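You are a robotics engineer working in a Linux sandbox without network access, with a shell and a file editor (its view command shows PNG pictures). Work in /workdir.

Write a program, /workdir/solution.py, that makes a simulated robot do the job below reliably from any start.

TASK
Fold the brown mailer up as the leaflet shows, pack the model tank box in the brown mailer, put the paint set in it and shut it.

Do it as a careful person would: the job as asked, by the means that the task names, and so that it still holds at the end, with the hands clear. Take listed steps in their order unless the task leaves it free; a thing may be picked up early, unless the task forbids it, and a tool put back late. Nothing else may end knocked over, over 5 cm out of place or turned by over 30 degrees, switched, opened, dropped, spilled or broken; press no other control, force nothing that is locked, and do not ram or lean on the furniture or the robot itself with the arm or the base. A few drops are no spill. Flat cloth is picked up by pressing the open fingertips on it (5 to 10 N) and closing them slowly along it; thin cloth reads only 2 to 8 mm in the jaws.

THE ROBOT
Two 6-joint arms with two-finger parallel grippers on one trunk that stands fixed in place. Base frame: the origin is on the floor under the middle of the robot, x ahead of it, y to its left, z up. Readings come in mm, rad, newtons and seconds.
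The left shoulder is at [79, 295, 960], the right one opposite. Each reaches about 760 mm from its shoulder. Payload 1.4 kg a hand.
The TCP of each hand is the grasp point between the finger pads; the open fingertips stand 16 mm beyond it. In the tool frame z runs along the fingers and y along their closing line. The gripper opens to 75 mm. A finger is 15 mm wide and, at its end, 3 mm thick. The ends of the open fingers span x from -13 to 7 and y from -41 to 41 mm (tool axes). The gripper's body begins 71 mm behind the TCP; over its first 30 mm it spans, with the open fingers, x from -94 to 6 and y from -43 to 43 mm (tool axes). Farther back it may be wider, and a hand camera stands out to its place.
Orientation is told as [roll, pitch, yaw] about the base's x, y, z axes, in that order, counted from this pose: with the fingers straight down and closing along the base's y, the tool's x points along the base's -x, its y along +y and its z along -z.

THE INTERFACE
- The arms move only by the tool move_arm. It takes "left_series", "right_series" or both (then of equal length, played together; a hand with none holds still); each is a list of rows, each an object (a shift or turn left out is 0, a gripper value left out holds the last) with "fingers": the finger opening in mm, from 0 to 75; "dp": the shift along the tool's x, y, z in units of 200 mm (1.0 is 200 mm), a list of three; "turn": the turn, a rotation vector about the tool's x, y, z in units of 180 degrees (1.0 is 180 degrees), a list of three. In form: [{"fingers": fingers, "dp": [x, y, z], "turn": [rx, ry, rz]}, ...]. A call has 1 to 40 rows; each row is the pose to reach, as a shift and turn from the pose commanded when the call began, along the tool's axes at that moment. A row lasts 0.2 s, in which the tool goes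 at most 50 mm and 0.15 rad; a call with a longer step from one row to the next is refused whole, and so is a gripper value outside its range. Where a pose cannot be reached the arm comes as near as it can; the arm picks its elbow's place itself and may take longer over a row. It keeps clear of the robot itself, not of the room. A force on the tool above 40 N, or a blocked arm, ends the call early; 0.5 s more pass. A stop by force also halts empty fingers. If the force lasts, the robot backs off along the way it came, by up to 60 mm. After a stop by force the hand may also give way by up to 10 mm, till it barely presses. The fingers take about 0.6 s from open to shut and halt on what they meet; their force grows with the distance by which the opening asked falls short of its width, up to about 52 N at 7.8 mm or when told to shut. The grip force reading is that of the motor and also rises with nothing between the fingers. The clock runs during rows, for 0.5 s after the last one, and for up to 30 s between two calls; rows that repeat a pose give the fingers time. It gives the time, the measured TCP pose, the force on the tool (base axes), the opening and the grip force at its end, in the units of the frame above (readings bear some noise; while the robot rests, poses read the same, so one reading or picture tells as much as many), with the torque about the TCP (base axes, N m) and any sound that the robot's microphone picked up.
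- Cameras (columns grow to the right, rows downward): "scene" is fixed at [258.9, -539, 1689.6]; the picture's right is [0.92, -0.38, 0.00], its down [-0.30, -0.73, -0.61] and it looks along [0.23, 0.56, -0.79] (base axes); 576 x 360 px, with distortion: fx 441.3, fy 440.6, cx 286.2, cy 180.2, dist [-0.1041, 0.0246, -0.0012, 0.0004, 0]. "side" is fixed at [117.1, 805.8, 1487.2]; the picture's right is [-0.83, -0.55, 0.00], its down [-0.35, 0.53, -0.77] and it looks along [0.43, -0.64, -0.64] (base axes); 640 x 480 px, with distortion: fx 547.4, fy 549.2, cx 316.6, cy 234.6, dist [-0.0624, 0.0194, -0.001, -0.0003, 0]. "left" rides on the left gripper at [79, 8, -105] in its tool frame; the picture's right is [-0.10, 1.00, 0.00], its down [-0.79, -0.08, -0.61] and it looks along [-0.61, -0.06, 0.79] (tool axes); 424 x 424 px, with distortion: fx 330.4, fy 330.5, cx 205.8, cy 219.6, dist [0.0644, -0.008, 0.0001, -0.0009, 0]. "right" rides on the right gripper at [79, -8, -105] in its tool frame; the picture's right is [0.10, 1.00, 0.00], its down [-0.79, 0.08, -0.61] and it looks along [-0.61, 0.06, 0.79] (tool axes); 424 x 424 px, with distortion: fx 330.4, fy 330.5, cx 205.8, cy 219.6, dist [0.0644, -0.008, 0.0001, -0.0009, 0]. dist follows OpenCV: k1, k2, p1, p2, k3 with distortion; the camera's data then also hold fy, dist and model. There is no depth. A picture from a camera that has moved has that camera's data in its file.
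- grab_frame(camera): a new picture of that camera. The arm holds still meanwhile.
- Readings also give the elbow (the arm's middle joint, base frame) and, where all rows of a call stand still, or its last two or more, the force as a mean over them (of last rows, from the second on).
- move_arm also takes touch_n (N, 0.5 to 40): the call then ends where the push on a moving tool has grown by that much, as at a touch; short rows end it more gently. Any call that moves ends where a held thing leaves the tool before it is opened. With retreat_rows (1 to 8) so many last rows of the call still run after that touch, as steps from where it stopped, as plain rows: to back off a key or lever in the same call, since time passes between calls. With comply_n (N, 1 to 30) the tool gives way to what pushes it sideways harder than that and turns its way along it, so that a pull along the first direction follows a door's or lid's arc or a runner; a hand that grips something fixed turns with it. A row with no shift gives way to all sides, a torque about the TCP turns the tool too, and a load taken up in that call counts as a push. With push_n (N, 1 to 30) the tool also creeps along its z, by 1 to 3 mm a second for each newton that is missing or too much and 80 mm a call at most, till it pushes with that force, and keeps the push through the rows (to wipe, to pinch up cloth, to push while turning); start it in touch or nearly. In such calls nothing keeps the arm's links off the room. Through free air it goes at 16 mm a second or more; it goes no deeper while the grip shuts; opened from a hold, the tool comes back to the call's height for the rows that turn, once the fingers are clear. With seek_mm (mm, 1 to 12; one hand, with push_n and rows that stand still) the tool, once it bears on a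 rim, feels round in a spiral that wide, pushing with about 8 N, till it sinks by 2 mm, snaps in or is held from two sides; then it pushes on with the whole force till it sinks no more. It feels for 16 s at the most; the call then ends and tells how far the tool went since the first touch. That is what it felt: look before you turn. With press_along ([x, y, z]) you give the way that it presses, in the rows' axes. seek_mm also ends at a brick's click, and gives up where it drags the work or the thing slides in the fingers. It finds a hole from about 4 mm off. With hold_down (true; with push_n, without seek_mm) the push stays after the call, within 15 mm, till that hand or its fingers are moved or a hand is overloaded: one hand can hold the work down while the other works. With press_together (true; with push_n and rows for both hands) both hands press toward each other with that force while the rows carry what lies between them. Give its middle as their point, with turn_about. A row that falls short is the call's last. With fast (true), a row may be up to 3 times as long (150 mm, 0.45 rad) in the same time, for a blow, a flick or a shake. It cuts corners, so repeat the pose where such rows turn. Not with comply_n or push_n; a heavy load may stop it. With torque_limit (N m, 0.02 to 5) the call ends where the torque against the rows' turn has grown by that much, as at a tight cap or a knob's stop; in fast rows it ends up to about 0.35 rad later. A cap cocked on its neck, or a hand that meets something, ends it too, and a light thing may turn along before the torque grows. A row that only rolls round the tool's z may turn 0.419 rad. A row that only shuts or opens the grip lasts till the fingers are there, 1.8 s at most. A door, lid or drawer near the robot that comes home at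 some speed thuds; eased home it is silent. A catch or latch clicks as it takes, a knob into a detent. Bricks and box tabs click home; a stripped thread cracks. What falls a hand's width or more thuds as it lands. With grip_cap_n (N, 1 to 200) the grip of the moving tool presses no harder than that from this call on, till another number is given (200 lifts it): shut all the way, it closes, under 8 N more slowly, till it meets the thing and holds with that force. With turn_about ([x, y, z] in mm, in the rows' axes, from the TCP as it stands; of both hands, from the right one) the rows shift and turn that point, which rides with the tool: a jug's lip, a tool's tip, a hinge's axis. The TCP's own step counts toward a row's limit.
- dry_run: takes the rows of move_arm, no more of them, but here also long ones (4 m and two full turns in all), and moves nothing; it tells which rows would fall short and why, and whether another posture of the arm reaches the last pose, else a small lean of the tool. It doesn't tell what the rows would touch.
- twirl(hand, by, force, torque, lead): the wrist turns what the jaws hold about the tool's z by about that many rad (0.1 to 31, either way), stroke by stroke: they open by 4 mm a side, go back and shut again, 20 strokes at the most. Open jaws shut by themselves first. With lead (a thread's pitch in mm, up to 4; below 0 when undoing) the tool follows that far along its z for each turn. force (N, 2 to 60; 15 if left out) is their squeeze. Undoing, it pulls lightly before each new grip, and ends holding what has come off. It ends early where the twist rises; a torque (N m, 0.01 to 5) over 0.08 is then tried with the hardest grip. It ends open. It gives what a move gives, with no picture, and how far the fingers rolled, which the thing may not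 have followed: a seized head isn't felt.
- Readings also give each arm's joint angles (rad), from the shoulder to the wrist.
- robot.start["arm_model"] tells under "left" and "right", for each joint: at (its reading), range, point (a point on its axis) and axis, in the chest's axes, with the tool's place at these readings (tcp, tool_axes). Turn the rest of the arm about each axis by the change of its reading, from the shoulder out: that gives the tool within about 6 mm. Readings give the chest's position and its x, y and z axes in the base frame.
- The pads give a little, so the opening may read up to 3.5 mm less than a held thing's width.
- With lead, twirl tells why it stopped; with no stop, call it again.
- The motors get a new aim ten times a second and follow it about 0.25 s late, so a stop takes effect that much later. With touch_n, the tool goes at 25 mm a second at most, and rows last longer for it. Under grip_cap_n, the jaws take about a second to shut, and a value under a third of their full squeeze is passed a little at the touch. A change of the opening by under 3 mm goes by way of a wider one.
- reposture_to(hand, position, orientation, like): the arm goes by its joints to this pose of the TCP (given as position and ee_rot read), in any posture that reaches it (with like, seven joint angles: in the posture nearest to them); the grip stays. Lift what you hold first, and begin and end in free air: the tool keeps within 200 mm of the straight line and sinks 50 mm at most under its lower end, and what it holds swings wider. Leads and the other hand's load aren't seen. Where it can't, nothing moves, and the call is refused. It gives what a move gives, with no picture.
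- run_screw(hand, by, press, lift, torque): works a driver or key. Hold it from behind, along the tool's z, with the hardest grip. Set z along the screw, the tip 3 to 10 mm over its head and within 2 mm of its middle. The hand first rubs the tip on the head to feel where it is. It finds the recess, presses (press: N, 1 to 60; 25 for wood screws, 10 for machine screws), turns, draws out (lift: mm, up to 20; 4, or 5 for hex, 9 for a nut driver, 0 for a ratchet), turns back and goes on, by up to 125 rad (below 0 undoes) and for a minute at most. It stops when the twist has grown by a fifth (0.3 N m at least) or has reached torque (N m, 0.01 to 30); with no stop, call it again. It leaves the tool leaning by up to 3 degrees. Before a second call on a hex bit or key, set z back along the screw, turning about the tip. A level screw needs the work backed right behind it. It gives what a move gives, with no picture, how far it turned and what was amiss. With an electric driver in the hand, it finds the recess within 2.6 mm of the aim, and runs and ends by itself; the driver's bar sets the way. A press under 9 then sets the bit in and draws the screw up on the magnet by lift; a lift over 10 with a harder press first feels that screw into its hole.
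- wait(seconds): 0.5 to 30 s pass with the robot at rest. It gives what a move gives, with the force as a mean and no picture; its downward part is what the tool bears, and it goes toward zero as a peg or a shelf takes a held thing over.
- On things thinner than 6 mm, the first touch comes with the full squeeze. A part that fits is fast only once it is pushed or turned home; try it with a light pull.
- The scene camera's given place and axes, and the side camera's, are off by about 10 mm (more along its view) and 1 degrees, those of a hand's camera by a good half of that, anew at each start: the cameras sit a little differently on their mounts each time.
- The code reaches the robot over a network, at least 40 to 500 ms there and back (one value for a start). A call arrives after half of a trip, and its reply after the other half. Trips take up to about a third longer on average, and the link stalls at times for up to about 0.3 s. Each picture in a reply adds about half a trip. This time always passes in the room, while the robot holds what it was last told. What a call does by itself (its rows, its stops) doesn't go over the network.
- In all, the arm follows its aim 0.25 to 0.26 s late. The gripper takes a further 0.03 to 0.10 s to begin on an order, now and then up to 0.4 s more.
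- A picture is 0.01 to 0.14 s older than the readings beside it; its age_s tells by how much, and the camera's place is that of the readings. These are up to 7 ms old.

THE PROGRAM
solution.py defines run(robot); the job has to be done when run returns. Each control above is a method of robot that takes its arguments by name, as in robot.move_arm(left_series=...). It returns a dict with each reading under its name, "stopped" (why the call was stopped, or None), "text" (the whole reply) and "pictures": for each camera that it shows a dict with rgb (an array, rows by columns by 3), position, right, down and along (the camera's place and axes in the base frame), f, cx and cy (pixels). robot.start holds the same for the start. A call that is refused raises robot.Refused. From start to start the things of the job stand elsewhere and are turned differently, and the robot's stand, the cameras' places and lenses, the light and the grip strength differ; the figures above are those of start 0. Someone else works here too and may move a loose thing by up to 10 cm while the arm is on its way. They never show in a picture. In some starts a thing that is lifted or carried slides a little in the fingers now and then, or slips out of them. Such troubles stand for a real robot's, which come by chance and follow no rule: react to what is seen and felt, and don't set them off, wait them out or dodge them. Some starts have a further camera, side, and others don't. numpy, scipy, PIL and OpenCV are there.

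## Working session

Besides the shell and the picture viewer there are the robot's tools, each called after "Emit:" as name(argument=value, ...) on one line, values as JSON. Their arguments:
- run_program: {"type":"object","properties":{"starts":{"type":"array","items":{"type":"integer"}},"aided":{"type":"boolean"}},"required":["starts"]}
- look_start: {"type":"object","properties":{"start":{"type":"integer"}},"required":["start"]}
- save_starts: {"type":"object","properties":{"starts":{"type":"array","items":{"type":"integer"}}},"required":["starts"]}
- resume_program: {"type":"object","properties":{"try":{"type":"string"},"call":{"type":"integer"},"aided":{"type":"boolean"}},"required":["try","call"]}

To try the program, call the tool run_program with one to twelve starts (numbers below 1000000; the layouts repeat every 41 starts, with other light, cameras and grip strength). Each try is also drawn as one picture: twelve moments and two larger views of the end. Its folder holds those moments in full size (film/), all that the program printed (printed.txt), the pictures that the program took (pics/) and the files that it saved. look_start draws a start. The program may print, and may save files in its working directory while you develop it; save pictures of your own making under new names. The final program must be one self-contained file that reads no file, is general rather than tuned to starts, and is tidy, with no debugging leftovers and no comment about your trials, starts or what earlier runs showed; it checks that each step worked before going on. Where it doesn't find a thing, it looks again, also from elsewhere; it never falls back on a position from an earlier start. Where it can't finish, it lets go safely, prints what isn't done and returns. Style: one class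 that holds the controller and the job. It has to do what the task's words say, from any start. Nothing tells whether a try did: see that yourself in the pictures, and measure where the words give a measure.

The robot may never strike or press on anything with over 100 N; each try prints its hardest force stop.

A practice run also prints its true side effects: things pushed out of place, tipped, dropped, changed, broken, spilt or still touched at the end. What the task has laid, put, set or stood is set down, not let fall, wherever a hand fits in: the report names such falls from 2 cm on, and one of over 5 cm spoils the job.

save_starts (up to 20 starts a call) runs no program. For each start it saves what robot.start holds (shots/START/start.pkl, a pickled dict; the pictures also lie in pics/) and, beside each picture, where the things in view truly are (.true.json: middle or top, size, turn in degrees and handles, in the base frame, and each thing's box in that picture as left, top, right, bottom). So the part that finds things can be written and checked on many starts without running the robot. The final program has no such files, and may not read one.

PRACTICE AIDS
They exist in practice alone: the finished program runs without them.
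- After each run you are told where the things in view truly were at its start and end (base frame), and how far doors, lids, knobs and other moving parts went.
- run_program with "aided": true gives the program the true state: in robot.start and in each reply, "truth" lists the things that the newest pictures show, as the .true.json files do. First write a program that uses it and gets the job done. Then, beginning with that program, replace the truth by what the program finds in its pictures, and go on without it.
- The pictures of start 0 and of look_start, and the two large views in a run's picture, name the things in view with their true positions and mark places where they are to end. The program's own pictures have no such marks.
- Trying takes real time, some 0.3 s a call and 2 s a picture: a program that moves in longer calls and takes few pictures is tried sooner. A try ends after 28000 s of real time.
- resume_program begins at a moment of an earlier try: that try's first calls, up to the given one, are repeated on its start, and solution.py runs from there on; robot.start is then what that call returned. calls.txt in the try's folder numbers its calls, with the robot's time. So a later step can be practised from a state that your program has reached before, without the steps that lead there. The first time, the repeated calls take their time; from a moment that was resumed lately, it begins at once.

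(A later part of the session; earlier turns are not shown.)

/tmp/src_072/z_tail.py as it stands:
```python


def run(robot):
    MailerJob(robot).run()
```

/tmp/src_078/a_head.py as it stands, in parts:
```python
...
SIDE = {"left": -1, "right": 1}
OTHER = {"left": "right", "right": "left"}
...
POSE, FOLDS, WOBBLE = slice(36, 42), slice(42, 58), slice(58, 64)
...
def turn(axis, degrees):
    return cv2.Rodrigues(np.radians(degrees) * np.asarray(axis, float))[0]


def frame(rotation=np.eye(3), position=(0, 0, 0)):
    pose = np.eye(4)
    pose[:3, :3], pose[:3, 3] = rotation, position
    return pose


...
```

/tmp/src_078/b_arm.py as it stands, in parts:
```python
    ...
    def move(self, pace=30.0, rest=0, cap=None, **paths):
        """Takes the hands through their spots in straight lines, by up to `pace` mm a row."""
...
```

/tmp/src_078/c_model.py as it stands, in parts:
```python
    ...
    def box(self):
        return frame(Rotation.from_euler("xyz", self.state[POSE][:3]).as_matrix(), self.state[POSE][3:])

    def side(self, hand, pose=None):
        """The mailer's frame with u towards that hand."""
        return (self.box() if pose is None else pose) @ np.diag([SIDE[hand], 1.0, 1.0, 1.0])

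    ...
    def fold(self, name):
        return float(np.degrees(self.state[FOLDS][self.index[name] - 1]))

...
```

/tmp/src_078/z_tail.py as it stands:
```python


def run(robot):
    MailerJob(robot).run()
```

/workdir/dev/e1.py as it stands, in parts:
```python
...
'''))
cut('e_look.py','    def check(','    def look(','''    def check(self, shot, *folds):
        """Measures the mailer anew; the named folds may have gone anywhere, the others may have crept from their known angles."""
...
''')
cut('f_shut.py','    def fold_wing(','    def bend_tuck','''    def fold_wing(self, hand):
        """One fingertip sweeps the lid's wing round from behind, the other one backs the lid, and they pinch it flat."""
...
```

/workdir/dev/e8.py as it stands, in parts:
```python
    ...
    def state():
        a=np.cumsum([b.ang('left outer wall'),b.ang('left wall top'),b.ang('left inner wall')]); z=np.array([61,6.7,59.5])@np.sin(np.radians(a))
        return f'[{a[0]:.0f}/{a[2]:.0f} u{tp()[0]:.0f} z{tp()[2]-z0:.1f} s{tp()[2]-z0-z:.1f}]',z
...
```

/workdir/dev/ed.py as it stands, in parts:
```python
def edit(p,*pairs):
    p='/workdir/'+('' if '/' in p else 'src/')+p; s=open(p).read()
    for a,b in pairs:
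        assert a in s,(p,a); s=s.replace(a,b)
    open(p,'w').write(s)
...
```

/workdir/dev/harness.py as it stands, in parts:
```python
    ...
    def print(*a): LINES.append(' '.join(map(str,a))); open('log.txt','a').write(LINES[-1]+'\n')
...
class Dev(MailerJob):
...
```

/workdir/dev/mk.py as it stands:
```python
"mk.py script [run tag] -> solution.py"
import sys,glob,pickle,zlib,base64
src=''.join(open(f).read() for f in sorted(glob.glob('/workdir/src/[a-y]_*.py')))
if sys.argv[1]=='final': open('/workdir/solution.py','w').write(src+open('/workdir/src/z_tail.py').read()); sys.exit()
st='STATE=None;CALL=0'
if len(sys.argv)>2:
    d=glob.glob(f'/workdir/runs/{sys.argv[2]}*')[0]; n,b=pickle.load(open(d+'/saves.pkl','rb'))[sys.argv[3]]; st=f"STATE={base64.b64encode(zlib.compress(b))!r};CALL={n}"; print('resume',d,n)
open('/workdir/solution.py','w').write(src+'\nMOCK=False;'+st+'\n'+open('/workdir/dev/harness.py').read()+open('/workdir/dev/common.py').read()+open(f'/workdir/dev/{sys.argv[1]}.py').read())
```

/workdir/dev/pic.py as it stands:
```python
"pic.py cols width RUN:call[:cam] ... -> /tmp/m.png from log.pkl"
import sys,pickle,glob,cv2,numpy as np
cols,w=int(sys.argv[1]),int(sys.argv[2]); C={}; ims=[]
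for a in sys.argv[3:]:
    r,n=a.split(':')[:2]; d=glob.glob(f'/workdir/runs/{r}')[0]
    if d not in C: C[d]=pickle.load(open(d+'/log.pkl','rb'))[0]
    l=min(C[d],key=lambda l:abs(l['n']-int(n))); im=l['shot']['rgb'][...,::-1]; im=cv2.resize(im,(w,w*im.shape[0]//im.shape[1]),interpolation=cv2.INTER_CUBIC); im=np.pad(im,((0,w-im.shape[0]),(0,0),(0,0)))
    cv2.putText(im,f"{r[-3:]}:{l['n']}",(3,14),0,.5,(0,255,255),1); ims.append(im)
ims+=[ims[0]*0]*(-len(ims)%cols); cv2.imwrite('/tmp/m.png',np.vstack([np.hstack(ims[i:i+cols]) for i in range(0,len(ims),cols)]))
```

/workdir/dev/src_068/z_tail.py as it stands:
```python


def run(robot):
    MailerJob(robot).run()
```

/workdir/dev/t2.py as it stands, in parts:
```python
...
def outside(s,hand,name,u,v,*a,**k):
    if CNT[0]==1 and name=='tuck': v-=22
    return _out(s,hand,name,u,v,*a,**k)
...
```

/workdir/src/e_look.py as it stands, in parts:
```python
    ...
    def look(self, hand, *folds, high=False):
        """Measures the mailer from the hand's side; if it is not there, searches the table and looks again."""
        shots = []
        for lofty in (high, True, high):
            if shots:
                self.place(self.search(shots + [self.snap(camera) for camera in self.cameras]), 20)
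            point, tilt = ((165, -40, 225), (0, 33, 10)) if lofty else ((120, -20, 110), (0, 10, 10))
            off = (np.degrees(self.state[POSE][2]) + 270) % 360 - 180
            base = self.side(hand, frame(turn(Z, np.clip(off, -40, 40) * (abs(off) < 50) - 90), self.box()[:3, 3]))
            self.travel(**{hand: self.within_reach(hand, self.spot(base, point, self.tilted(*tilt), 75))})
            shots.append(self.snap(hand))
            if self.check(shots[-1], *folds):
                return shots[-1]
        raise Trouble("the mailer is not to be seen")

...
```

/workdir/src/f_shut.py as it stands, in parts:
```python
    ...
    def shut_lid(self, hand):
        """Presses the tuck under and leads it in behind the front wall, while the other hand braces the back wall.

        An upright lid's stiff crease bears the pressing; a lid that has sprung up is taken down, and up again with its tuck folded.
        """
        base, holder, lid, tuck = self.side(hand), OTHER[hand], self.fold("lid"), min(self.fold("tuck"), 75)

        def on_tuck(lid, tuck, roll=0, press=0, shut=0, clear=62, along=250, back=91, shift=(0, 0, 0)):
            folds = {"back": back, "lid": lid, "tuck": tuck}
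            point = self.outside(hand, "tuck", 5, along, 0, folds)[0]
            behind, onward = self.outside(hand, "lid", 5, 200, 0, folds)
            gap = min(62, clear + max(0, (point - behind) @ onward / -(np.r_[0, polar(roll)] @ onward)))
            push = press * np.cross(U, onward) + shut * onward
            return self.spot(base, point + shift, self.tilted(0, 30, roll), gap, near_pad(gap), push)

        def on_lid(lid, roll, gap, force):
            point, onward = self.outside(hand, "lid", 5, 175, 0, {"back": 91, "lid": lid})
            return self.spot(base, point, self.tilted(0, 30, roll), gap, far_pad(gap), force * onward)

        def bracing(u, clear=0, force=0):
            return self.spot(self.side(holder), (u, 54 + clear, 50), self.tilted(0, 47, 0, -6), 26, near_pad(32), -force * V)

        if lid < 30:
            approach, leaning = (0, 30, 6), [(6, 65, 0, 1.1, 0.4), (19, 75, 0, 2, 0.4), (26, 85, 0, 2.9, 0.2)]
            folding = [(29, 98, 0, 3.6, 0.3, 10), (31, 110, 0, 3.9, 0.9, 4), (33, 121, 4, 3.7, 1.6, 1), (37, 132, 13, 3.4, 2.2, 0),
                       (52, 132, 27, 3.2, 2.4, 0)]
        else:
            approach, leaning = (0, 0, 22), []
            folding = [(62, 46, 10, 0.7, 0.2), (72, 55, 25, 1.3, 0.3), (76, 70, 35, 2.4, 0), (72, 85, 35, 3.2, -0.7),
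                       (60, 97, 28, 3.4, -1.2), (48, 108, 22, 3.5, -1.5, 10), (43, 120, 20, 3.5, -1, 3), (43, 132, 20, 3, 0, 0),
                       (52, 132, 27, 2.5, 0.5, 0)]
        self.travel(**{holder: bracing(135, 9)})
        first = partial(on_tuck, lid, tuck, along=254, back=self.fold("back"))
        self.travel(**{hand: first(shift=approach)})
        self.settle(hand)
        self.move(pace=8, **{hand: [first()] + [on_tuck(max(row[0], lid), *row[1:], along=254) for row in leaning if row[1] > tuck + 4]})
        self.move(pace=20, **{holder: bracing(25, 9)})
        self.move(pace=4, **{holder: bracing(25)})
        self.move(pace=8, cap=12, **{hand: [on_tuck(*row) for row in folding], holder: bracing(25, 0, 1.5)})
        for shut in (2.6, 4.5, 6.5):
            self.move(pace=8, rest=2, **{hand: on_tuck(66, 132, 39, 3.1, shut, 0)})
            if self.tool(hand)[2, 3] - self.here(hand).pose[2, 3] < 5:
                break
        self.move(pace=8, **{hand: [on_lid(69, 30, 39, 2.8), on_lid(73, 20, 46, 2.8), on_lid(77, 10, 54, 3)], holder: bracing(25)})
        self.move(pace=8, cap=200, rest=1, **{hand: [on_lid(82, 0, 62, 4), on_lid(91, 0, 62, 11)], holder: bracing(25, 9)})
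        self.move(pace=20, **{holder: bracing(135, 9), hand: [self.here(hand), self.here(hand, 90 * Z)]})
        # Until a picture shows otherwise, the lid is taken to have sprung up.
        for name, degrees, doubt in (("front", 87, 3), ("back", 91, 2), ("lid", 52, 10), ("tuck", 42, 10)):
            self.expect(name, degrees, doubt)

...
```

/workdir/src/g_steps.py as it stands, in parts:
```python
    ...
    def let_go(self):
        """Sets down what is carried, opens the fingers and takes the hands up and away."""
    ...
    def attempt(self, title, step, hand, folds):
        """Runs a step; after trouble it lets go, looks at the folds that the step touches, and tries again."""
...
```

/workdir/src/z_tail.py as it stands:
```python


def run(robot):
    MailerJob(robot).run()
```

View /tmp/m.png

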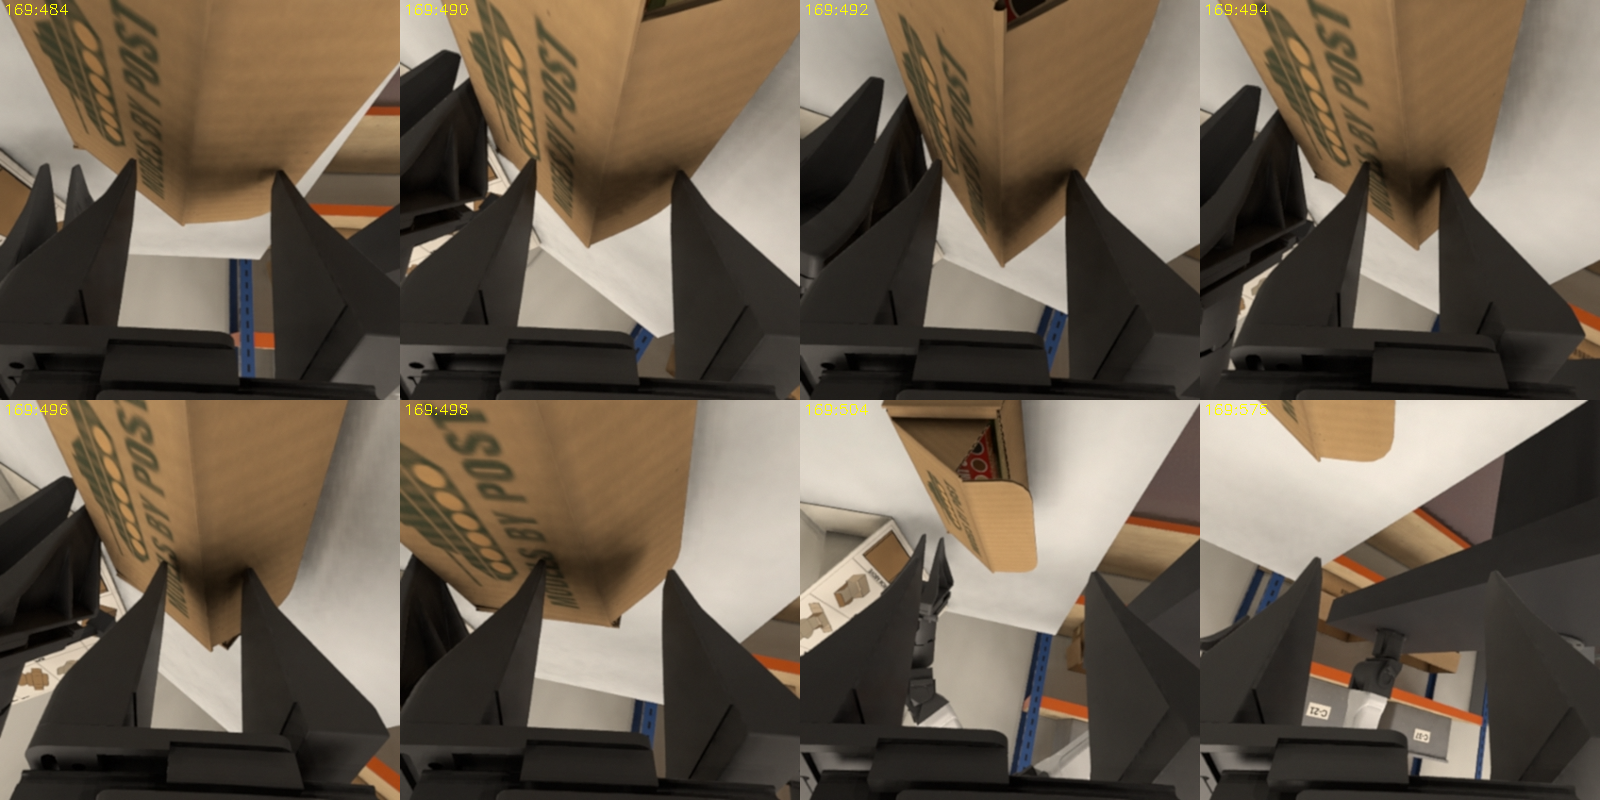

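```bash
cd /workdir; cat > /tmp/e.py <<'EOF'
import sys; sys.path.insert(0,'/workdir/dev'); from ed import *
edit('f_shut.py',
('''        base, holder, lid, tuck = self.side(hand), OTHER[hand], self.fold("lid"), min(self.fold("tuck"), 75)
''','''        base, holder, lid, tuck = self.side(hand), OTHER[hand], self.fold("lid"), min(self.fold("tuck"), 75)
        aside, brace, stiffness = (5, 25, 3.2) if lid < 30 else (-10, 12, 0)
'''),
('self.outside(hand, "tuck", 5, along, 0, folds)','self.outside(hand, "tuck", aside, along, 0, folds)'),
('self.outside(hand, "lid", 5, 200, 0, folds)','self.outside(hand, "lid", aside, 200, 0, folds)'),
('self.outside(hand, "lid", 5, 175, 0,','self.outside(hand, "lid", aside, 175, 0,'),
('''                       (60, 97, 28, 3.4, -1.2), (48, 108, 22, 3.5, -1.5, 10), (43, 120, 20, 3.5, -1, 3), (43, 132, 20, 3, 0, 0),
                       (52, 132, 27, 2.5, 0.5, 0)]''',
'''                       (60, 97, 28, 3.6, -1.4), (49, 110, 22, 4.1, -1.9, 10), (44, 121, 20, 4.4, -2.2, 3),
                       (44, 132, 20, 3.8, -1.8, 0), (52, 132, 27, 3.3, -1.1, 0)]'''),
('''        self.move(pace=20, **{holder: bracing(25, 9)})
        self.move(pace=4, **{holder: bracing(25)})
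        self.move(pace=8, cap=12, **{hand: [on_tuck(*row) for row in folding], holder: bracing(25, 0, 1.5)})
        for shut in (2.6, 4.5, 6.5):
            self.move(pace=8, rest=2, **{hand: on_tuck(66, 132, 39, 3.1, shut, 0)})
''','''        self.move(pace=20, **{holder: bracing(brace, 9)})
        self.move(pace=4, **{holder: bracing(brace)})
        self.move(pace=8, cap=12, **{hand: [on_tuck(*row) for row in folding],
                                     holder: [bracing(brace, 0, 1.5 if lid < 30 else 0.6 * row[3]) for row in folding]})
        for shut in (-0.6, 1.3, 3.3):
            self.move(pace=8, rest=2, **{hand: on_tuck(66, 132, 39, 3.1, shut + stiffness, 0)})
'''),
('on_lid(77, 10, 54, 3)], holder: bracing(25)})','on_lid(77, 10, 54, 3)], holder: bracing(25)})'))
edit('e_look.py',
('''            off = (np.degrees(self.state[POSE][2]) + 270) % 360 - 180
            base = self.side(hand, frame(turn(Z, np.clip(off, -40, 40) * (abs(off) < 50) - 90), self.box()[:3, 3]))
''','''            off = SIDE[hand] * ((np.degrees(self.state[POSE][2]) + 270) % 360 - 180)
            base = self.side(hand, frame(turn(Z, SIDE[hand] * np.clip(off, -40, 12) * (abs(off) < 50) - 90), self.box()[:3, 3]))
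'''))
EOF
python /tmp/e.py; python dev/mk.py t1; python dev/mock.py | grep -E "^shut_lid|^press_lid|Could|Error|Not|packed"; CFG="(470,-118,-70,230,(468,260,-98),(662,-249,88))" python dev/mock.py | grep -E "^shut_lid|^press_lid|Could|Error|Not|packed" | tail -14
```

```text
shut_lid:1537 l n11 J6:36 room15   fing  
shut_lid:1539 r n9 J5:28    fing  
shut_lid:1541 r n15 J5:30    fing tuck:-5,lid:1 
shut_lid:1542 l n6 J6:42 room17 ARM20  fing lw:-16,tuck:-14,lid:-12,li:5 | BODY lw:-16,tuck:-14,lid:-12
shut_lid:1543 l n3 J6:46 room31 ARM17  fing lw:-16,tuck:-15,lid:-12,back:-3 | BODY lw:-16,tuck:-15,lid:-12
shut_lid:1544 r n10 J4:46  ARM15  fing tuck:-11 | BODY tuck:-3
shut_lid:1544 l n10 J6:46 room36 ARM15  fing lw:-16,tuck:-14,lid:-12,back:-3 | BODY lw:-16,tuck:-14,lid:-12
shut_lid:1547 r n5 J4:37 room33   fing  
shut_lid:1550 r n6 J4:39  ARM37  fing front:1 
shut_lid:1550 l n6 J6:46 room36 ARM37  fing lw:-16,tuck:-14,lid:-12,back:-3 | BODY lw:-16,tuck:-14,lid:-12
shut_lid:1551 r n5 J4:56  ARM31  fing tuck:4 | BODY tuck:4
shut_lid:1551 l n5 J6:46 room29 ARM31  fing tuck:-16,lw:-16,lid:-12,back:1 | BODY tuck:-16,lw:-16,lid:-12
shut_lid:1552 l n11 J6:42 room15   fing tuck:-14,lw:-11,lid:-10,back:6 | BODY tuck:-14,lw:-11,lid:-10
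shut_lid:1552 r n11 J5:51    fing tuck:0 | BODY tuck:4
shut_lid:1537 l n2 J6:42 room15   fing  
shut_lid:1539 r n6 J5:38    fing  
shut_lid:1541 r n3 J5:54    fing tuck:-0 
shut_lid:1542 l n7 J6:42 room17 ARM31  fing lw:4,lo:5,li:5 
shut_lid:1543 l n3 J6:47 room33 ARM23  fing lid:-2,back:-2 
shut_lid:1544 r n19 J4:41 room37 ARM27  fing tuck:-5,lid:-5,front:5 
shut_lid:1544 l n19 J6:47 room37 ARM27  fing lid:-2,back:-2 
shut_lid:1547 r n5 J4:40 room35   fing tuck:-10,lid:-5 | BODY tuck:3
shut_lid:1550 r n6 J4:42  ARM34  fing tuck:-11,lid:-5,front:1 | BODY tuck:7
shut_lid:1550 l n6 J6:46 room36 ARM34  fing lid:-2,back:-2 
shut_lid:1551 r n5 J4:59  ARM28  fing tuck:-8,lid:-5 | BODY rw:6,lid:6
shut_lid:1551 l n5 J6:46 room29 ARM28  fing lid:2,back:2 
shut_lid:1552 l n11 J6:42 room15 ARM33  fing  
shut_lid:1552 r n11 J5:51  ARM33  fing tuck:-8,lid:-5 | BODY rw:6,lid:6
press_lid:1565 r n8 J5:37    fing  
press_lid:1566 r n5 J5:54    fing lid:-3 
press_lid:1567 r n3 J5:58    fing lid:-1 
press_lid:1568 r n7 J5:48    fing lid:-1 
The mailer is folded, packed and shut.
shut_lid:1544 r n19 J4:26 room34 ARM27  fing tuck:-5,lid:-5,front:5 
shut_lid:1544 l n19 J4:43  ARM27  fing back:-2,lid:-2 
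shut_lid:1547 r n5 J4:26 room30   fing tuck:-10,lid:-5 | BODY tuck:3
shut_lid:1550 r n6 J4:28  ARM34  fing tuck:-11,lid:-5,front:1 | BODY tuck:7
shut_lid:1550 l n6 J4:44  ARM34  fing back:-2,lid:-2 
shut_lid:1551 r n5 J4:47  ARM28  fing tuck:-8,lid:-5 | BODY rw:6,lid:6
shut_lid:1551 l n5 J4:41  ARM28  fing lid:2,back:2 
shut_lid:1552 l n11 J6:44  ARM33  fing  
shut_lid:1552 r n11 J4:49  ARM33  fing tuck:-8,lid:-5 | BODY rw:6,lid:6
press_lid:1565 r n7 J5:30    fing  
press_lid:1566 r n5 J5:56    fing lid:-3 
press_lid:1567 r n3 J4:56    fing lid:-1 
press_lid:1568 r n7 J5:49    fing lid:-1 
The mailer is folded, packed and shut.
```

```bash
cd /workdir; cat > dev/t2.py <<'EOF'
WATCH.update(shut_lid=(3,'right'))
_sl=Dev.shut_lid; _out=Dev.outside; CNT=[0]
def outside(s,hand,name,u,v,*a,**k):
    if CNT[0]==1 and name=='tuck': v-=22
    return _out(s,hand,name,u,v,*a,**k)
def shut_lid(s,h):
    CNT[0]+=1; w=WATCH.pop('shut_lid') if CNT[0]==1 else None
    if CNT[0]>13: raise SystemExit
    try: _sl(s,h)
    finally:
        if w: WATCH['shut_lid']=w
        CNT[0]+=10*(CNT[0]==1)
Dev.outside=outside; Dev.shut_lid=shut_lid
def script(d):
    try: d.attempt("shut the lid", d.shut, "right", ["closure"])
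    except SystemExit: pass
    d.let_go()
EOF
python dev/mk.py t2 080_start169 "shut the lid"
```

```text
resume /workdir/runs/080_start169 444
```

Emit:
resume_program(try="080_start169", call=444, aided=true)

```text
start 169: the program ran to its end; ended at 935 s after 97 calls; force stops 0; side effects: none; picture: runs/081_start169/film.png
truly, at the start (base frame, mm): brown mailer middle [470.0, -118.0, 751.0], turned -70.0 degrees; model tank box middle [468.0, 260.0, 760.0], turned -98.0 degrees; brown mailer inside top [474.0, -116.0, 753.0], turned -70.0 degrees; paint set middle [662.0, -249.0, 758.0], turned 88.0 degrees; brown mailer left inner wall middle [407.0, 57.0, 751.0], turned to -0.0 degrees (shut 90.0, open 0.0); brown mailer left wall top middle [418.0, 26.0, 751.0], turned to -0.0 degrees (shut 90.0, open 0.0); brown mailer left front ear middle [358.0, -44.0, 751.0], turned to -0.0 degrees (shut 90.0, open 0.0); brown mailer left outer wall middle [430.0, -6.0, 751.0], turned to -0.0 degrees (shut 90.0, open 0.0); brown mailer left back ear middle [510.0, 11.0, 751.0], turned to 0.0 degrees (shut 90.0, open 0.0); brown mailer front wall middle [393.0, -145.0, 751.0], turned to 0.0 degrees (shut 90.0, open 0.0); brown mailer left lid wing middle [589.0, 31.0, 751.0], turned to 0.0 degrees (shut 90.0, open 0.0); brown mailer back wall middle [548.0, -90.0, 751.0], turned to -0.0 degrees (shut 90.0, open 0.0); brown mailer right front ear middle [431.0, -246.0, 751.0], turned to -0.0 degrees (shut 90.0, open 0.0); brown mailer lid middle [623.0, -62.0, 751.0], turned to -0.0 degrees (shut 90.0, open 0.0); brown mailer right inner wall middle [533.0, -292.0, 751.0], turned to -0.0 degrees (shut 90.0, open 0.0); mailer leaflet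 middle [674.0, 294.0, 883.0], turned -86.0 degrees
truly, at the end (base frame, mm): brown mailer middle [411.0, -100.0, 751.0], turned -76.0 degrees; model tank box middle [410.0, -99.0, 763.0], turned -79.0 degrees; paint set middle [415.0, -100.0, 782.0], turned -75.0 degrees; brown mailer right wall top middle [432.0, -183.0, 813.0], turned to 84.1 degrees (shut 90.0, open 0.0); brown mailer right front ear middle [400.0, -191.0, 783.0], turned to 89.6 degrees (shut 90.0, open 0.0); brown mailer right outer wall middle [433.0, -186.0, 782.0], turned to 89.6 degrees (shut 90.0, open 0.0); brown mailer right lid wing middle [431.0, -175.0, 788.0], turned to 90.7 degrees (shut 90.0, open 0.0); brown mailer right inner wall middle [431.0, -179.0, 784.0], turned to 95.2 degrees (shut 90.0, open 0.0); brown mailer front wall middle [357.0, -114.0, 781.0], turned to 82.7 degrees (shut 90.0, open 0.0); brown mailer tuck flap middle [363.0, -112.0, 781.0], turned to 88.0 degrees (shut 90.0, open 0.0); brown mailer lid middle [411.0, -100.0, 810.0], turned to 91.4 degrees (shut 90.0, open 0.0); brown mailer back wall middle [460.0, -88.0, 782.0], turned to 91.3 degrees (shut 90.0, open 0.0); brown mailer left wall top middle [390.0, -18.0, 813.0], turned to 87.3 degrees (shut 90.0, open 0.0); brown mailer left front ear middle [358.0, -26.0, 783.0], turned to 89.7 degrees (shut 90.0, open 0.0); brown mailer left lid wing middle [394.0, -26.0, 788.0], turned to 91.5 degrees (shut 90.0, open 0.0); brown mailer left inner wall middle [391.0, -22.0, 783.0], turned to 92.0 degrees (shut 90.0, open 0.0)
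truly, parts that move: brown mailer left inner wall turns from 90 (shut) to 0 (open) degrees: -0 at the start, -0 to 93.8 on the way, 92 at the end; brown mailer left wall top turns from 90 (shut) to 0 (open) degrees: -0 at the start, -0 to 87.7 on the way, 87.3 at the end; brown mailer left front ear turns from 90 (shut) to 0 (open) degrees: -0 at the start, -0 to 89.7 on the way, 89.7 at the end; brown mailer left outer wall turns from 90 (shut) to 0 (open) degrees: -0 at the start, -0 to 90 on the way, 89.5 at the end; brown mailer left back ear turns from 90 (shut) to 0 (open) degrees: 0 at the start, 0 to 89.7 on the way, 89.5 at the end; brown mailer front wall turns from 90 (shut) to 0 (open) degrees: 0 at the start, 0 to 91.3 on the way, 82.7 at the end; brown mailer left lid wing turns from 90 (shut) to 0 (open) degrees: 0 at the start, 0 to 172 on the way, 91.5 at the end; brown mailer back wall turns from 90 (shut) to 0 (open) degrees: -0 at the start, -0 to 91.3 on the way, 91.3 at the end
[535 t923] shut r q87 e(-3,-6,-0) lid=86/91 tuck=85/88 troubles 0
```

```bash
cd /workdir; cat runs/081_start169/log.txt | cut -c1-200 | head -60
```

```text
  reposture 445
== shut the lid 445
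[448 t797] shut l q46
  land hold_side rise2 l(77,-34,70) m(-2,-0,-2) F(-0,0,9) g19.7/0 [110.  13. -58.]
[455 t807] shut r q69 lid=-0 tuck=1
[464 t824] shut r q65 e(4,3,-1) lid=2 tuck=49
[479 t855] shut r q75 lid=51 tuck=40
[485 t862] shut_lid:1541.1 r(-15,-41,123) m(-0,0,-1) F(-0,-1,2) g61.9/0 front=91 back=91 lid=52 tuck=43 lo=90 lt=88 li=92 lw=92 rfe=90 rt=84 ri=95 rw=91 x=406 y=-99 yaw=-94
[487 t864] shut_lid:1542.1 l(9,80,55) m(-1,0,2) F(2,-2,-0) g25.8/0 
[489 t866] shut_lid:1543.1 l(11,70,50) m(1,0,-3) F(-3,7,-3) g25.8/0 ro=90
[491 t868] shut_lid:1544.3 r(-13,-45,72) m(2,0,-1) F(-1,-1,2) g62.1/0 l(11,69,51) m(1,-2,-3) F(-0,3,-1) g25.6/0 lid=78 tuck=73
[493 t870] shut_lid:1544.6 r(-12,-19,100) m(3,-2,-4) F(3,-8,0) g53.2/2 l(10,76,54) m(-0,6,0) F(-1,7,-2) g25.8/0 lid=67 tuck=82 x=417 y=-103 yaw=-91
[495 t872] shut_lid:1544.9 r(-7,-24,85) m(8,-11,-9) F(-2,0,0) g34.6/1 l(12,80,55) m(2,10,1) F(-1,10,-1) g25.5/0 lid=75 x=425 yaw=-86
[497 t874] shut_lid:1547.1 r(-10,-22,76) m(4,-4,-1) F(3,-6,8) g34.5/1 lid=81 tuck=79 x=432 y=-100
[499 t876] shut_lid:1550.3 r(-8,-43,67) m(6,-5,-8) F(2,-3,2) g54.0/1 l(22,79,55) m(-1,9,1) F(-1,4,-1) g25.5/0 lid=86 tuck=48 x=423 yaw=-83
[501 t878] shut_lid:1551.2 r(-10,-47,67) m(5,-3,3) F(3,-3,18) g61.4/0 l(22,80,54) m(-2,1,1) F(2,-4,0) g26.2/0 tuck=34
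[503 t881] shut_lid:1552.2 l(133,76,52) m(0,-3,-2) F(-0,3,-1) g26.2/0 r(-14,-43,154) m(1,-0,-0) F(-1,0,-1) g61.8/0 lid=53 tuck=39
[505 t884] shut r q72 front=78/91 lid=53 tuck=37
[509 t889] shut_lid:1541.1 r(-15,-44,122) m(-1,-2,-1) F(0,2,2) g61.8/0 
[511 t892] shut_lid:1542.1 l(11,80,53) m(1,1,-0) F(4,-6,2) g26.2/0 
[513 t893] shut_lid:1543.1 l(11,71,51) m(1,1,-3) F(-4,5,-1) g26.2/0 
[515 t896] shut_lid:1544.3 r(-13,-44,73) m(1,0,-0) F(1,-1,3) g61.9/1 l(11,69,52) m(1,-1,-2) F(3,-0,0) g25.3/0 lid=76 tuck=75 x=425
[517 t898] shut_lid:1544.6 r(-10,-19,100) m(4,-2,-3) F(2,-7,1) g57.0/2 l(10,73,53) m(0,2,-0) F(1,3,-2) g25.5/0 lid=58 tuck=98 x=430 yaw=-81
[519 t900] shut_lid:1544.9 r(-10,-19,89) m(4,-6,-5) F(0,-0,0) g37.8/0 l(11,74,54) m(1,4,1) F(-1,4,0) g25.5/0 lid=62 tuck=117 lfe=90 x=432
[521 t903] shut_lid:1547.1 r(-11,-13,80) m(3,5,2) F(0,-4,5) g33.4/7 lid=68 tuck=134 yaw=-79
[523 t906] shut_lid:1550.3 r(-12,-41,69) m(3,-3,-5) F(0,-2,2) g53.8/0 l(21,71,51) m(-2,0,-3) F(-3,3,-2) g25.7/0 front=83 lid=82 tuck=95 x=417 yaw=-76
[525 t907] shut_lid:1551.2 r(-12,-45,63) m(2,-2,-1) F(2,1,14) g61.3/0 l(22,79,54) m(-1,-0,0) F(2,-4,-0) g25.7/0 lid=91 tuck=88 x=411
[527 t910] shut_lid:1552.2 l(134,79,51) m(1,-1,-3) F(-1,3,-1) g25.7/0 r(-14,-44,153) m(0,-1,-1) F(1,0,-2) g61.5/0 lid=82 tuck=95
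[529 t913] shut r q90 lid=81 tuck=99/95
[535 t923] shut r q87 e(-3,-6,-0) lid=86/91 tuck=85/88
[541 t935] end front=83 back=91 lid=91 tuck=88 lfe=90 lt=87 lw=92 rfe=90 ro=90 rt=84 ri=95 rw=91 x=411 y=-100 yaw=-76
```

```bash
cd /workdir; for f in runs/078_*; do echo $f; sed -n '/== shut the lid/,$p' $f/log.txt | grep -E "shut_lid" | sed -n '1p;2p;5p;6p' | sed -E 's/ (lo|lt|li|lw|ro|rt|ri|rw|lfe|rfe|lbe|rbe)=[0-9-]+//g; s/^\[[0-9]+ t[0-9]+\] shut_lid:[0-9.]+//; s/ F\([^)]*\)//g' | cut -c1-150; done
```

```text
runs/078_start164
runs/078_start169
 r(1,6,144) m(1,6,3) g61.8/0 front=90 back=91 lid=26 tuck=89 x=397 y=-96 yaw=-101
 l(23,77,55) m(-0,-2,1) g26.3/0 
 r(5,-19,74) m(4,-1,-4) g34.5/3 lid=71 tuck=136
 r(1,-35,73) m(0,2,-2) g54.2/1 l(25,69,52) m(2,-1,-1) g26.4/0 lid=77 tuck=100 x=392
runs/078_start177
 r(2,5,143) m(2,5,2) g62.1/0 back=91 lid=27 tuck=83 x=387 y=-89 yaw=-103
 l(24,78,53) m(0,-1,-0) g26.4/0 
 r(6,-18,74) m(6,1,-4) g37.8/3 lid=68 tuck=128
 r(3,-35,72) m(3,2,-3) g54.5/1 l(25,69,51) m(2,-2,-2) g26.2/0 lid=77 tuck=100 x=384 y=-89
runs/078_start178
 r(2,5,142) m(1,5,1) g62.0/0 front=90 back=91 lid=26 tuck=89 x=394 y=-6 yaw=-98
 l(24,78,52) m(1,-1,-1) g26.1/0 
 r(6,-18,75) m(6,1,-3) g33.9/3 lid=68 tuck=137
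 r(1,-34,74) m(1,4,-1) g54.9/1 l(26,70,53) m(2,-0,-1) g26.2/0 lid=75 tuck=102 x=391 yaw=-96
runs/078_start182
 r(3,5,142) m(2,5,1) g61.6/0 front=90 back=91 lid=27 tuck=86 x=384 y=-24 yaw=-100
 l(23,79,53) m(-0,-1,-0) g25.8/0 
 r(5,-19,74) m(4,-1,-4) g33.4/4 lid=70 tuck=135
 r(2,-36,71) m(1,2,-3) g54.4/1 l(24,67,52) m(1,-3,-1) g25.8/0 lid=77 tuck=100 x=382
runs/078_start185
 r(2,6,143) m(2,6,2) g62.1/0 front=90 back=91 lid=26 tuck=88 x=377 y=-18 yaw=-100
 l(24,79,52) m(1,-1,-1) g25.7/0 
 r(6,-17,75) m(5,1,-3) g33.4/3 lid=70 tuck=139
 r(1,-36,72) m(0,2,-2) g53.7/0 l(25,69,51) m(2,-2,-3) g25.5/0 lid=77 tuck=100 x=372
runs/078_start187
 r(1,7,144) m(1,7,3) g61.9/0 front=90 back=91 lid=26 tuck=87 x=381 y=-107 yaw=-103
 l(24,78,53) m(1,-1,-0) g26.1/0
 r(4,-15,76) m(4,3,-1) g33.7/4 lid=66 tuck=138
 r(2,-32,72) m(1,5,-2) g53.9/1 l(25,69,51) m(2,-1,-3) g26.2/0 lid=76 tuck=101 x=378
runs/078_start190
 r(1,9,146) m(0,8,5) g61.9/0 front=90 back=91 lid=19 tuck=90 x=382 y=-18 yaw=-100
 l(24,80,53) m(1,0,-1) g25.4/0
 r(2,-14,82) m(1,4,4) g35.2/2 lid=60 tuck=137
 r(-0,-34,78) m(-1,4,3) g54.0/0 l(26,69,53) m(2,-1,-1) g25.5/0 lid=71 tuck=104 x=376
runs/078_start193
runs/078_start200
 r(1,7,143) m(1,7,3) g62.0/0 front=90 back=91 lid=25 tuck=88 x=381 y=-85 yaw=-100
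 l(21,79,53) m(-2,-0,-1) g25.6/0 
 r(1,-18,83) m(1,0,6) g41.0/9 lid=62 x=392 y=-83
 r(1,-18,82) m(0,-0,4) g41.0/9 
runs/078_start202
 r(2,2,142) m(2,2,1) g61.8/0 front=90 back=91 lid=31 tuck=79 x=374 y=4 yaw=-97
 l(23,80,54) m(0,1,0) g25.8/0 
 r(15,-24,69) m(15,-5,-8) g34.6/0 lid=83 x=395 y=-1 yaw=-85
 r(10,-40,67) m(9,-2,-7) g54.5/0 l(28,75,55) m(4,5,2) g26.1/0 lid=86 tuck=49 x=390
runs/078_start203
 r(1,4,142) m(1,4,1) g62.1/0 front=90 back=91 lid=29 tuck=86 y=-11 yaw=-99
 l(23,77,54) m(0,-2,0) g26.0/0 
 r(6,-16,76) m(5,2,-2) g33.1/3 lid=70 tuck=132
 r(1,-34,72) m(0,4,-2) g54.4/1 l(25,70,53) m(2,-0,-1) g25.9/0 lid=78 tuck=100 x=382
```

```bash
cd /workdir; for k in 200 202 169; do echo $k; sed -n '/== shut the lid/,$p' runs/078_start$k/log.txt | sed -E 's/ (lo|lt|li|ro|rt|ri|lfe|rfe|lbe|rbe)=[0-9-]+//g' | cut -c1-190 | head -20; done; python dev/pic.py 4 400 $(python - <<'EOF'
import re
L=[l for l in open('/workdir/runs/078_start200/log.txt') if 'shut_lid' in l]
print(' '.join("078*200:"+re.match(r'\[(\d+)',l)[1] for l in L[:8]))
EOF
)
```

```text
200
== shut the lid 466
[469 t951] shut l q34 e(-2,-2,-3)
[469 t951] shut l q34 e(-2,-2,-3)
  search [ 385. -100.]
[473 t955] shut l q68 e(-2,-4,-2)
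  land hold_side rise-2 l(79,-32,65) m(0,2,-2) F(-1,0,10) g19.7/0 [112.  14. -60.]
[481 t968] shut r q72 e(4,3,-2) lid=1 tuck=1
[492 t989] shut r q75 e(3,4,-2) lid=-2 tuck=50
[499 t1005] shut_lid:1525.4 r(1,7,143) m(1,7,3) F(-0,2,4) g62.0/0 front=90 back=91 lid=25 tuck=88 lw=100 rw=93 x=381 y=-85 yaw=-100
[501 t1008] shut_lid:1526.1 l(21,79,53) m(-2,-0,-1) F(2,-4,1) g25.6/0 
[503 t1010] shut_lid:1527.1 l(22,77,53) m(-1,7,-0) F(-1,6,-1) g25.5/0 
[505 t1013] shut_lid:1530.5 r(5,-20,88) m(5,-7,-6) F(-2,1,4) g42.2/11 l(22,70,51) m(-1,0,-2) F(-1,5,-0) g25.6/0 lid=59 tuck=116 x=384 yaw=-98
[507 t1016] shut_lid:1532.1 r(1,-18,83) m(1,0,6) F(5,-6,10) g41.0/9 lid=62 x=392 y=-83
[509 t1018] shut_lid:1532.1 r(1,-18,82) m(0,-0,4) F(3,-5,12) g41.0/9 
[511 t1021] shut_lid:1537.3 r(-6,-21,84) m(-7,16,10) F(3,-2,6) g54.5/1 l(26,78,52) m(3,8,-1) F(0,9,-2) g25.1/0 front=85 tuck=101 lw=95
[513 t1023] shut_lid:1538.2 r(3,-41,62) m(2,2,-2) F(2,-2,16) g62.4/0 l(23,82,53) m(-0,2,-1) F(0,-5,0) g25.7/0 lid=91 tuck=88 x=374 y=-87
[515 t1027] shut_lid:1539.2 l(132,80,51) m(-1,0,-3) F(-1,4,-1) g25.7/0 r(4,-43,113) m(3,0,-1) F(-1,0,-2) g62.4/0 
[517 t1029] shut r q87 e(-2,-8,-1) lid=85/91 tuck=91/88
[523 t1041] shut r q65 lid=77/91 tuck=100/88
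The mailer is folded, packed and shut.
202
== shut the lid 516
[519 t911] shut l q52 e(-1,-3,-2) rw=84/92
  land hold_side rise-0 l(78,-35,68) m(-1,-1,-1) F(-0,1,10) g20.2/0 [119.  26. -76.]
[525 t921] shut r q66 e(2,6,-2) lid=-2 tuck=2/-0
[536 t940] shut r q64 e(5,4,-3) lid=1 tuck=49
[543 t954] shut_lid:1525.4 r(2,2,142) m(2,2,1) F(-1,0,2) g61.8/0 front=90 back=91 lid=31 tuck=79 lw=92 rw=92 x=374 y=4 yaw=-97
[545 t956] shut_lid:1526.1 l(23,80,54) m(0,1,0) F(1,-4,1) g25.8/0 
[547 t958] shut_lid:1527.1 l(24,71,54) m(0,1,0) F(-0,3,-1) g25.8/0 
  TXT 548 stopped in row 10 (right hand): the held thing left the tool; the commanded pose is now the measured one
[550 t962] shut_lid:1530.5 r(14,-30,79) m(14,-17,-16) F(3,-3,3) g34.1/1 l(24,74,54) m(1,4,1) F(1,3,1) g25.9/0 lid=77 tuck=71 x=386 y=-3 yaw=-88
[552 t964] shut_lid:1532.1 r(15,-24,69) m(15,-5,-8) F(5,-6,10) g34.6/0 lid=83 x=395 y=-1 yaw=-85
[554 t966] shut_lid:1537.3 r(10,-40,67) m(9,-2,-7) F(3,-2,2) g54.5/0 l(28,75,55) m(4,5,2) F(1,6,-0) g26.1/0 lid=86 tuck=49 x=390
[556 t968] shut_lid:1538.2 r(9,-43,68) m(9,0,4) F(2,-1,18) g62.3/0 l(26,78,51) m(3,-2,-2) F(-0,-3,1) g26.1/0 tuck=34
[558 t970] shut_lid:1539.2 l(134,74,50) m(0,-5,-3) F(-1,-2,-0) g26.1/0 r(4,-38,115) m(3,5,1) F(0,1,-1) g62.6/0 lid=56 tuck=41 x=392 y=3
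  reposture 560
[561 t974] shut r q38 e(1,11,-3) front=77/91 lid=55 tuck=82/41
[561 t974] shut r q27 e(1,19,-2) front=77/91 lid=59/52 tuck=85/41
  search [385. 120.]
[565 t980] shut r q-43 e(-15,100,14) lid=87/52 tuck=93/41
[565 t980] shut r q-15 e(-40,92,28) front=81/91 back=99/91 lid=75/52 tuck=106/41
169
== shut the lid 437
[440 t808] shut l q47
  land hold_side rise4 l(80,-34,69) m(2,0,-4) F(0,-1,10) g20.1/0 [111.  13. -58.]
[446 t817] shut r q63 lid=2 tuck=1
[455 t836] shut r q61 lid=1 tuck=36/47
[465 t855] shut r q66 lid=-7 tuck=56
[472 t870] shut_lid:1525.4 r(1,6,144) m(1,6,3) F(0,3,5) g61.8/0 front=90 back=91 lid=26 tuck=89 lw=91 rw=91 x=397 y=-96 yaw=-101
[474 t872] shut_lid:1526.1 l(23,77,55) m(-0,-2,1) F(2,-5,1) g26.3/0 
[476 t873] shut_lid:1527.1 l(24,75,54) m(1,5,0) F(-2,8,-2) g26.0/0 
[478 t876] shut_lid:1530.5 r(4,-15,92) m(4,-2,-2) F(-1,1,2) g25.2/4 l(25,68,52) m(1,-2,-2) F(-0,5,-1) g26.2/0 lid=57 tuck=146
[480 t878] shut_lid:1532.1 r(5,-19,74) m(4,-1,-4) F(1,-3,4) g34.5/3 lid=71 tuck=136
[482 t881] shut_lid:1537.3 r(1,-35,73) m(0,2,-2) F(0,1,3) g54.2/1 l(25,69,52) m(2,-1,-1) F(-0,-1,-1) g26.4/0 lid=77 tuck=100 x=392
[484 t883] shut_lid:1538.2 r(5,-42,62) m(5,1,-2) F(1,-1,16) g62.2/0 l(23,81,55) m(-0,2,1) F(0,-3,0) g26.4/0 lid=91 tuck=88 x=388
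[486 t885] shut_lid:1539.2 l(134,79,52) m(1,-1,-2) F(-1,3,-2) g26.4/0 r(2,-42,115) m(1,1,1) F(0,-0,-2) g62.2/0 lid=79 tuck=99
[488 t888] shut r q88 lid=81 tuck=95/99
[494 t899] shut r q87 e(1,-6,-0) lid=83/89 tuck=92
The mailer is folded, packed and shut.
[500 t910] end front=89 back=91 lid=89 tuck=90 lw=91 rw=91 x=388 y=-97 yaw=-100
```

View /tmp/m.png

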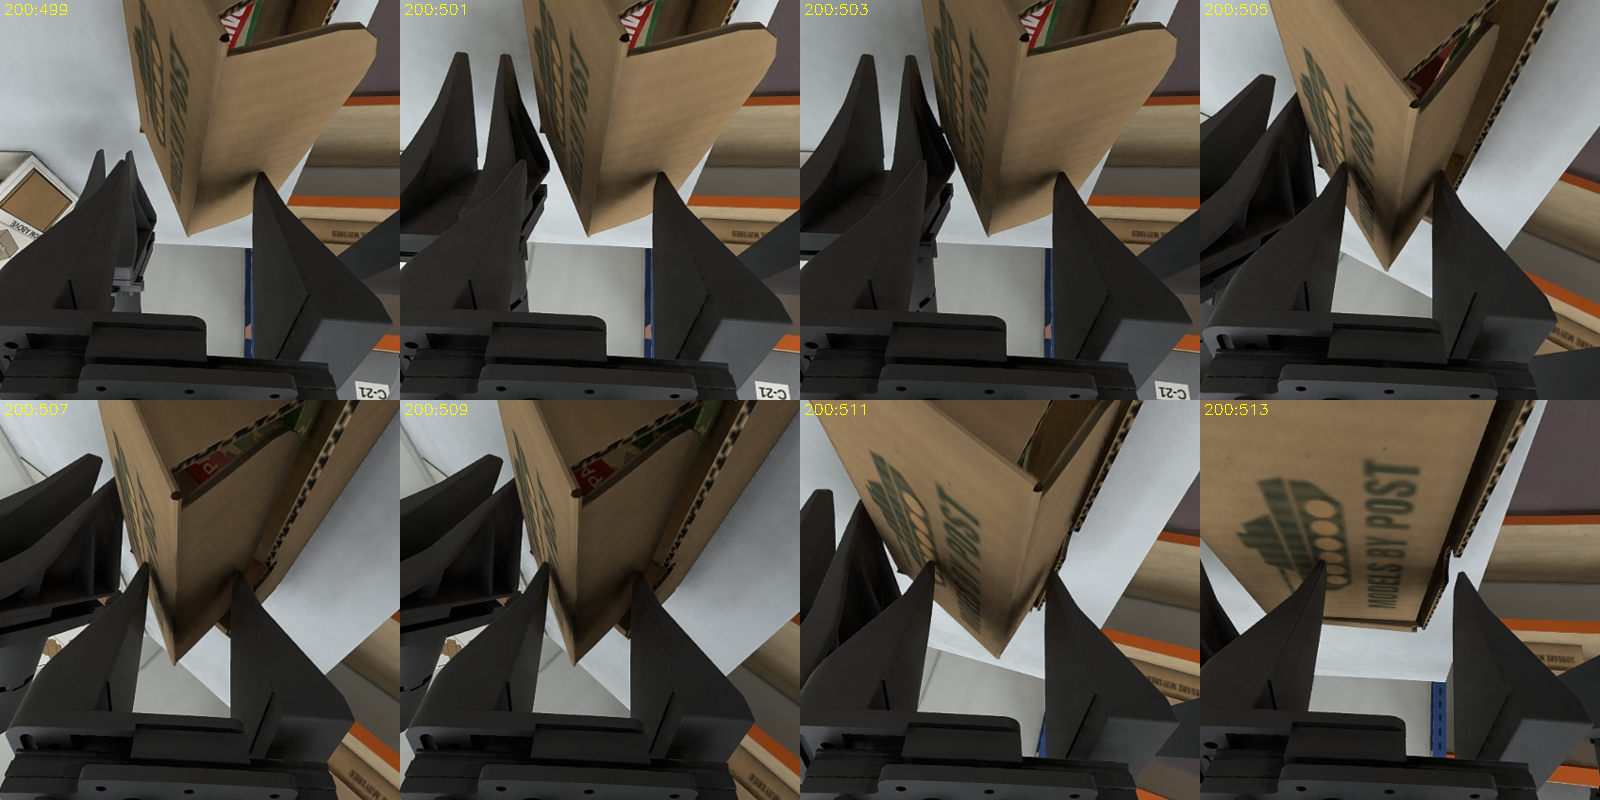

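```bash
cd /workdir; cat > /tmp/e.py <<'EOF'
import sys; sys.path.insert(0,'/workdir/dev'); from ed import *
edit('f_shut.py',('(-10, 12, 0)','(-12, 4, 0)'),('1.5 if lid < 30 else 0.6 * row[3]','1.5 if lid < 30 else 0.95 * row[3]'))
EOF
python /tmp/e.py; python dev/mk.py t1; python dev/mock.py | grep -E "^shut_lid|Could|Error|Not|packed" | tail -13 | cut -c1-60; python dev/mk.py t2 080_start169 "shut the lid"
```

```text
shut_lid:1541 r n3 J5:54    fing tuck:-0 
shut_lid:1542 l n7 J6:43 room17 ARM30  fing li:5,lw:5 
shut_lid:1543 l n3 J6:47 room34 ARM21  fing lid:-2,back:-2 
shut_lid:1544 r n19 J4:41 room37 ARM26  fing tuck:-5,lid:-5,
shut_lid:1544 l n19 J6:47 room38 ARM26  fing lid:-2,back:-2 
shut_lid:1547 r n5 J4:41 room35   fing tuck:-10,lid:-5 | BOD
shut_lid:1550 r n7 J4:42  ARM34  fing tuck:-10,lid:-5,front:
shut_lid:1550 l n7 J6:46 room36 ARM34  fing back:-2,lid:-2 
shut_lid:1551 r n5 J4:60  ARM27  fing tuck:-8,lid:-5 | BODY 
shut_lid:1551 l n5 J6:46 room29 ARM27  fing lid:2,back:2 
shut_lid:1552 l n11 J6:42 room15 ARM32  fing  
shut_lid:1552 r n11 J5:51  ARM32  fing tuck:-8,lid:-5 | BODY
The mailer is folded, packed and shut.
resume /workdir/runs/080_start169 444
```

Emit:
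resume_program(try="080_start169", call=444, aided=true)

```text
start 169: the program ran to its end; ended at 904 s after 73 calls; force stops 0; side effects: none; picture: runs/082_start169/film.png
truly, at the start (base frame, mm): brown mailer middle [470.0, -118.0, 751.0], turned -70.0 degrees; model tank box middle [468.0, 260.0, 760.0], turned -98.0 degrees; brown mailer inside top [474.0, -116.0, 753.0], turned -70.0 degrees; paint set middle [662.0, -249.0, 758.0], turned 88.0 degrees; brown mailer left inner wall middle [407.0, 57.0, 751.0], turned to -0.0 degrees (shut 90.0, open 0.0); brown mailer left wall top middle [418.0, 26.0, 751.0], turned to -0.0 degrees (shut 90.0, open 0.0); brown mailer left front ear middle [358.0, -44.0, 751.0], turned to -0.0 degrees (shut 90.0, open 0.0); brown mailer left outer wall middle [430.0, -6.0, 751.0], turned to -0.0 degrees (shut 90.0, open 0.0); brown mailer left back ear middle [510.0, 11.0, 751.0], turned to 0.0 degrees (shut 90.0, open 0.0); brown mailer front wall middle [393.0, -145.0, 751.0], turned to 0.0 degrees (shut 90.0, open 0.0); brown mailer left lid wing middle [589.0, 31.0, 751.0], turned to 0.0 degrees (shut 90.0, open 0.0); brown mailer back wall middle [548.0, -90.0, 751.0], turned to -0.0 degrees (shut 90.0, open 0.0); brown mailer right front ear middle [431.0, -246.0, 751.0], turned to -0.0 degrees (shut 90.0, open 0.0); brown mailer lid middle [623.0, -62.0, 751.0], turned to -0.0 degrees (shut 90.0, open 0.0); brown mailer right inner wall middle [533.0, -292.0, 751.0], turned to -0.0 degrees (shut 90.0, open 0.0); mailer leaflet middle [674.0, 294.0, 883.0], turned -86.0 degrees
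truly, at the end (base frame, mm): brown mailer middle [394.0, -104.0, 751.0], turned -92.0 degrees; model tank box middle [394.0, -100.0, 763.0], turned -94.0 degrees; paint set middle [395.0, -103.0, 782.0], turned -92.0 degrees; brown mailer right wall top middle [392.0, -189.0, 813.0], turned to 84.3 degrees (shut 90.0, open 0.0); brown mailer right front ear middle [359.0, -188.0, 783.0], turned to 89.4 degrees (shut 90.0, open 0.0); brown mailer right outer wall middle [392.0, -192.0, 782.0], turned to 89.6 degrees (shut 90.0, open 0.0); brown mailer right lid wing middle [393.0, -181.0, 788.0], turned to 90.7 degrees (shut 90.0, open 0.0); brown mailer right inner wall middle [392.0, -185.0, 784.0], turned to 95.0 degrees (shut 90.0, open 0.0); brown mailer lid middle [395.0, -104.0, 810.0], turned to 91.4 degrees (shut 90.0, open 0.0); brown mailer front wall middle [339.0, -102.0, 781.0], turned to 82.8 degrees (shut 90.0, open 0.0); brown mailer tuck flap middle [345.0, -102.0, 781.0], turned to 88.0 degrees (shut 90.0, open 0.0); brown mailer back wall middle [445.0, -106.0, 782.0], turned to 91.3 degrees (shut 90.0, open 0.0); brown mailer left wall top middle [397.0, -19.0, 813.0], turned to 87.0 degrees (shut 90.0, open 0.0); brown mailer left lid wing middle [398.0, -28.0, 788.0], turned to 91.5 degrees (shut 90.0, open 0.0); brown mailer left front ear middle [365.0, -18.0, 783.0], turned to 89.4 degrees (shut 90.0, open 0.0); brown mailer left inner wall middle [397.0, -23.0, 783.0], turned to 92.4 degrees (shut 90.0, open 0.0)
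truly, parts that move: brown mailer left inner wall turns from 90 (shut) to 0 (open) degrees: -0 at the start, -0 to 93.8 on the way, 92.4 at the end; brown mailer left wall top turns from 90 (shut) to 0 (open) degrees: -0 at the start, -0 to 87 on the way, 87 at the end; brown mailer left front ear turns from 90 (shut) to 0 (open) degrees: -0 at the start, -0 to 89.5 on the way, 89.4 at the end; brown mailer left outer wall turns from 90 (shut) to 0 (open) degrees: -0 at the start, -0 to 89.7 on the way, 89.5 at the end; brown mailer left back ear turns from 90 (shut) to 0 (open) degrees: 0 at the start, 0 to 89.7 on the way, 89.5 at the end; brown mailer front wall turns from 90 (shut) to 0 (open) degrees: 0 at the start, 0 to 91.3 on the way, 82.8 at the end; brown mailer left lid wing turns from 90 (shut) to 0 (open) degrees: 0 at the start, 0 to 91.6 on the way, 91.5 at the end; brown mailer back wall turns from 90 (shut) to 0 (open) degrees: -0 at the start, -0 to 91.3 on the way, 91.3 at the end
[511 t893] shut r q84 lid=91 tuck=88 troubles 0
```

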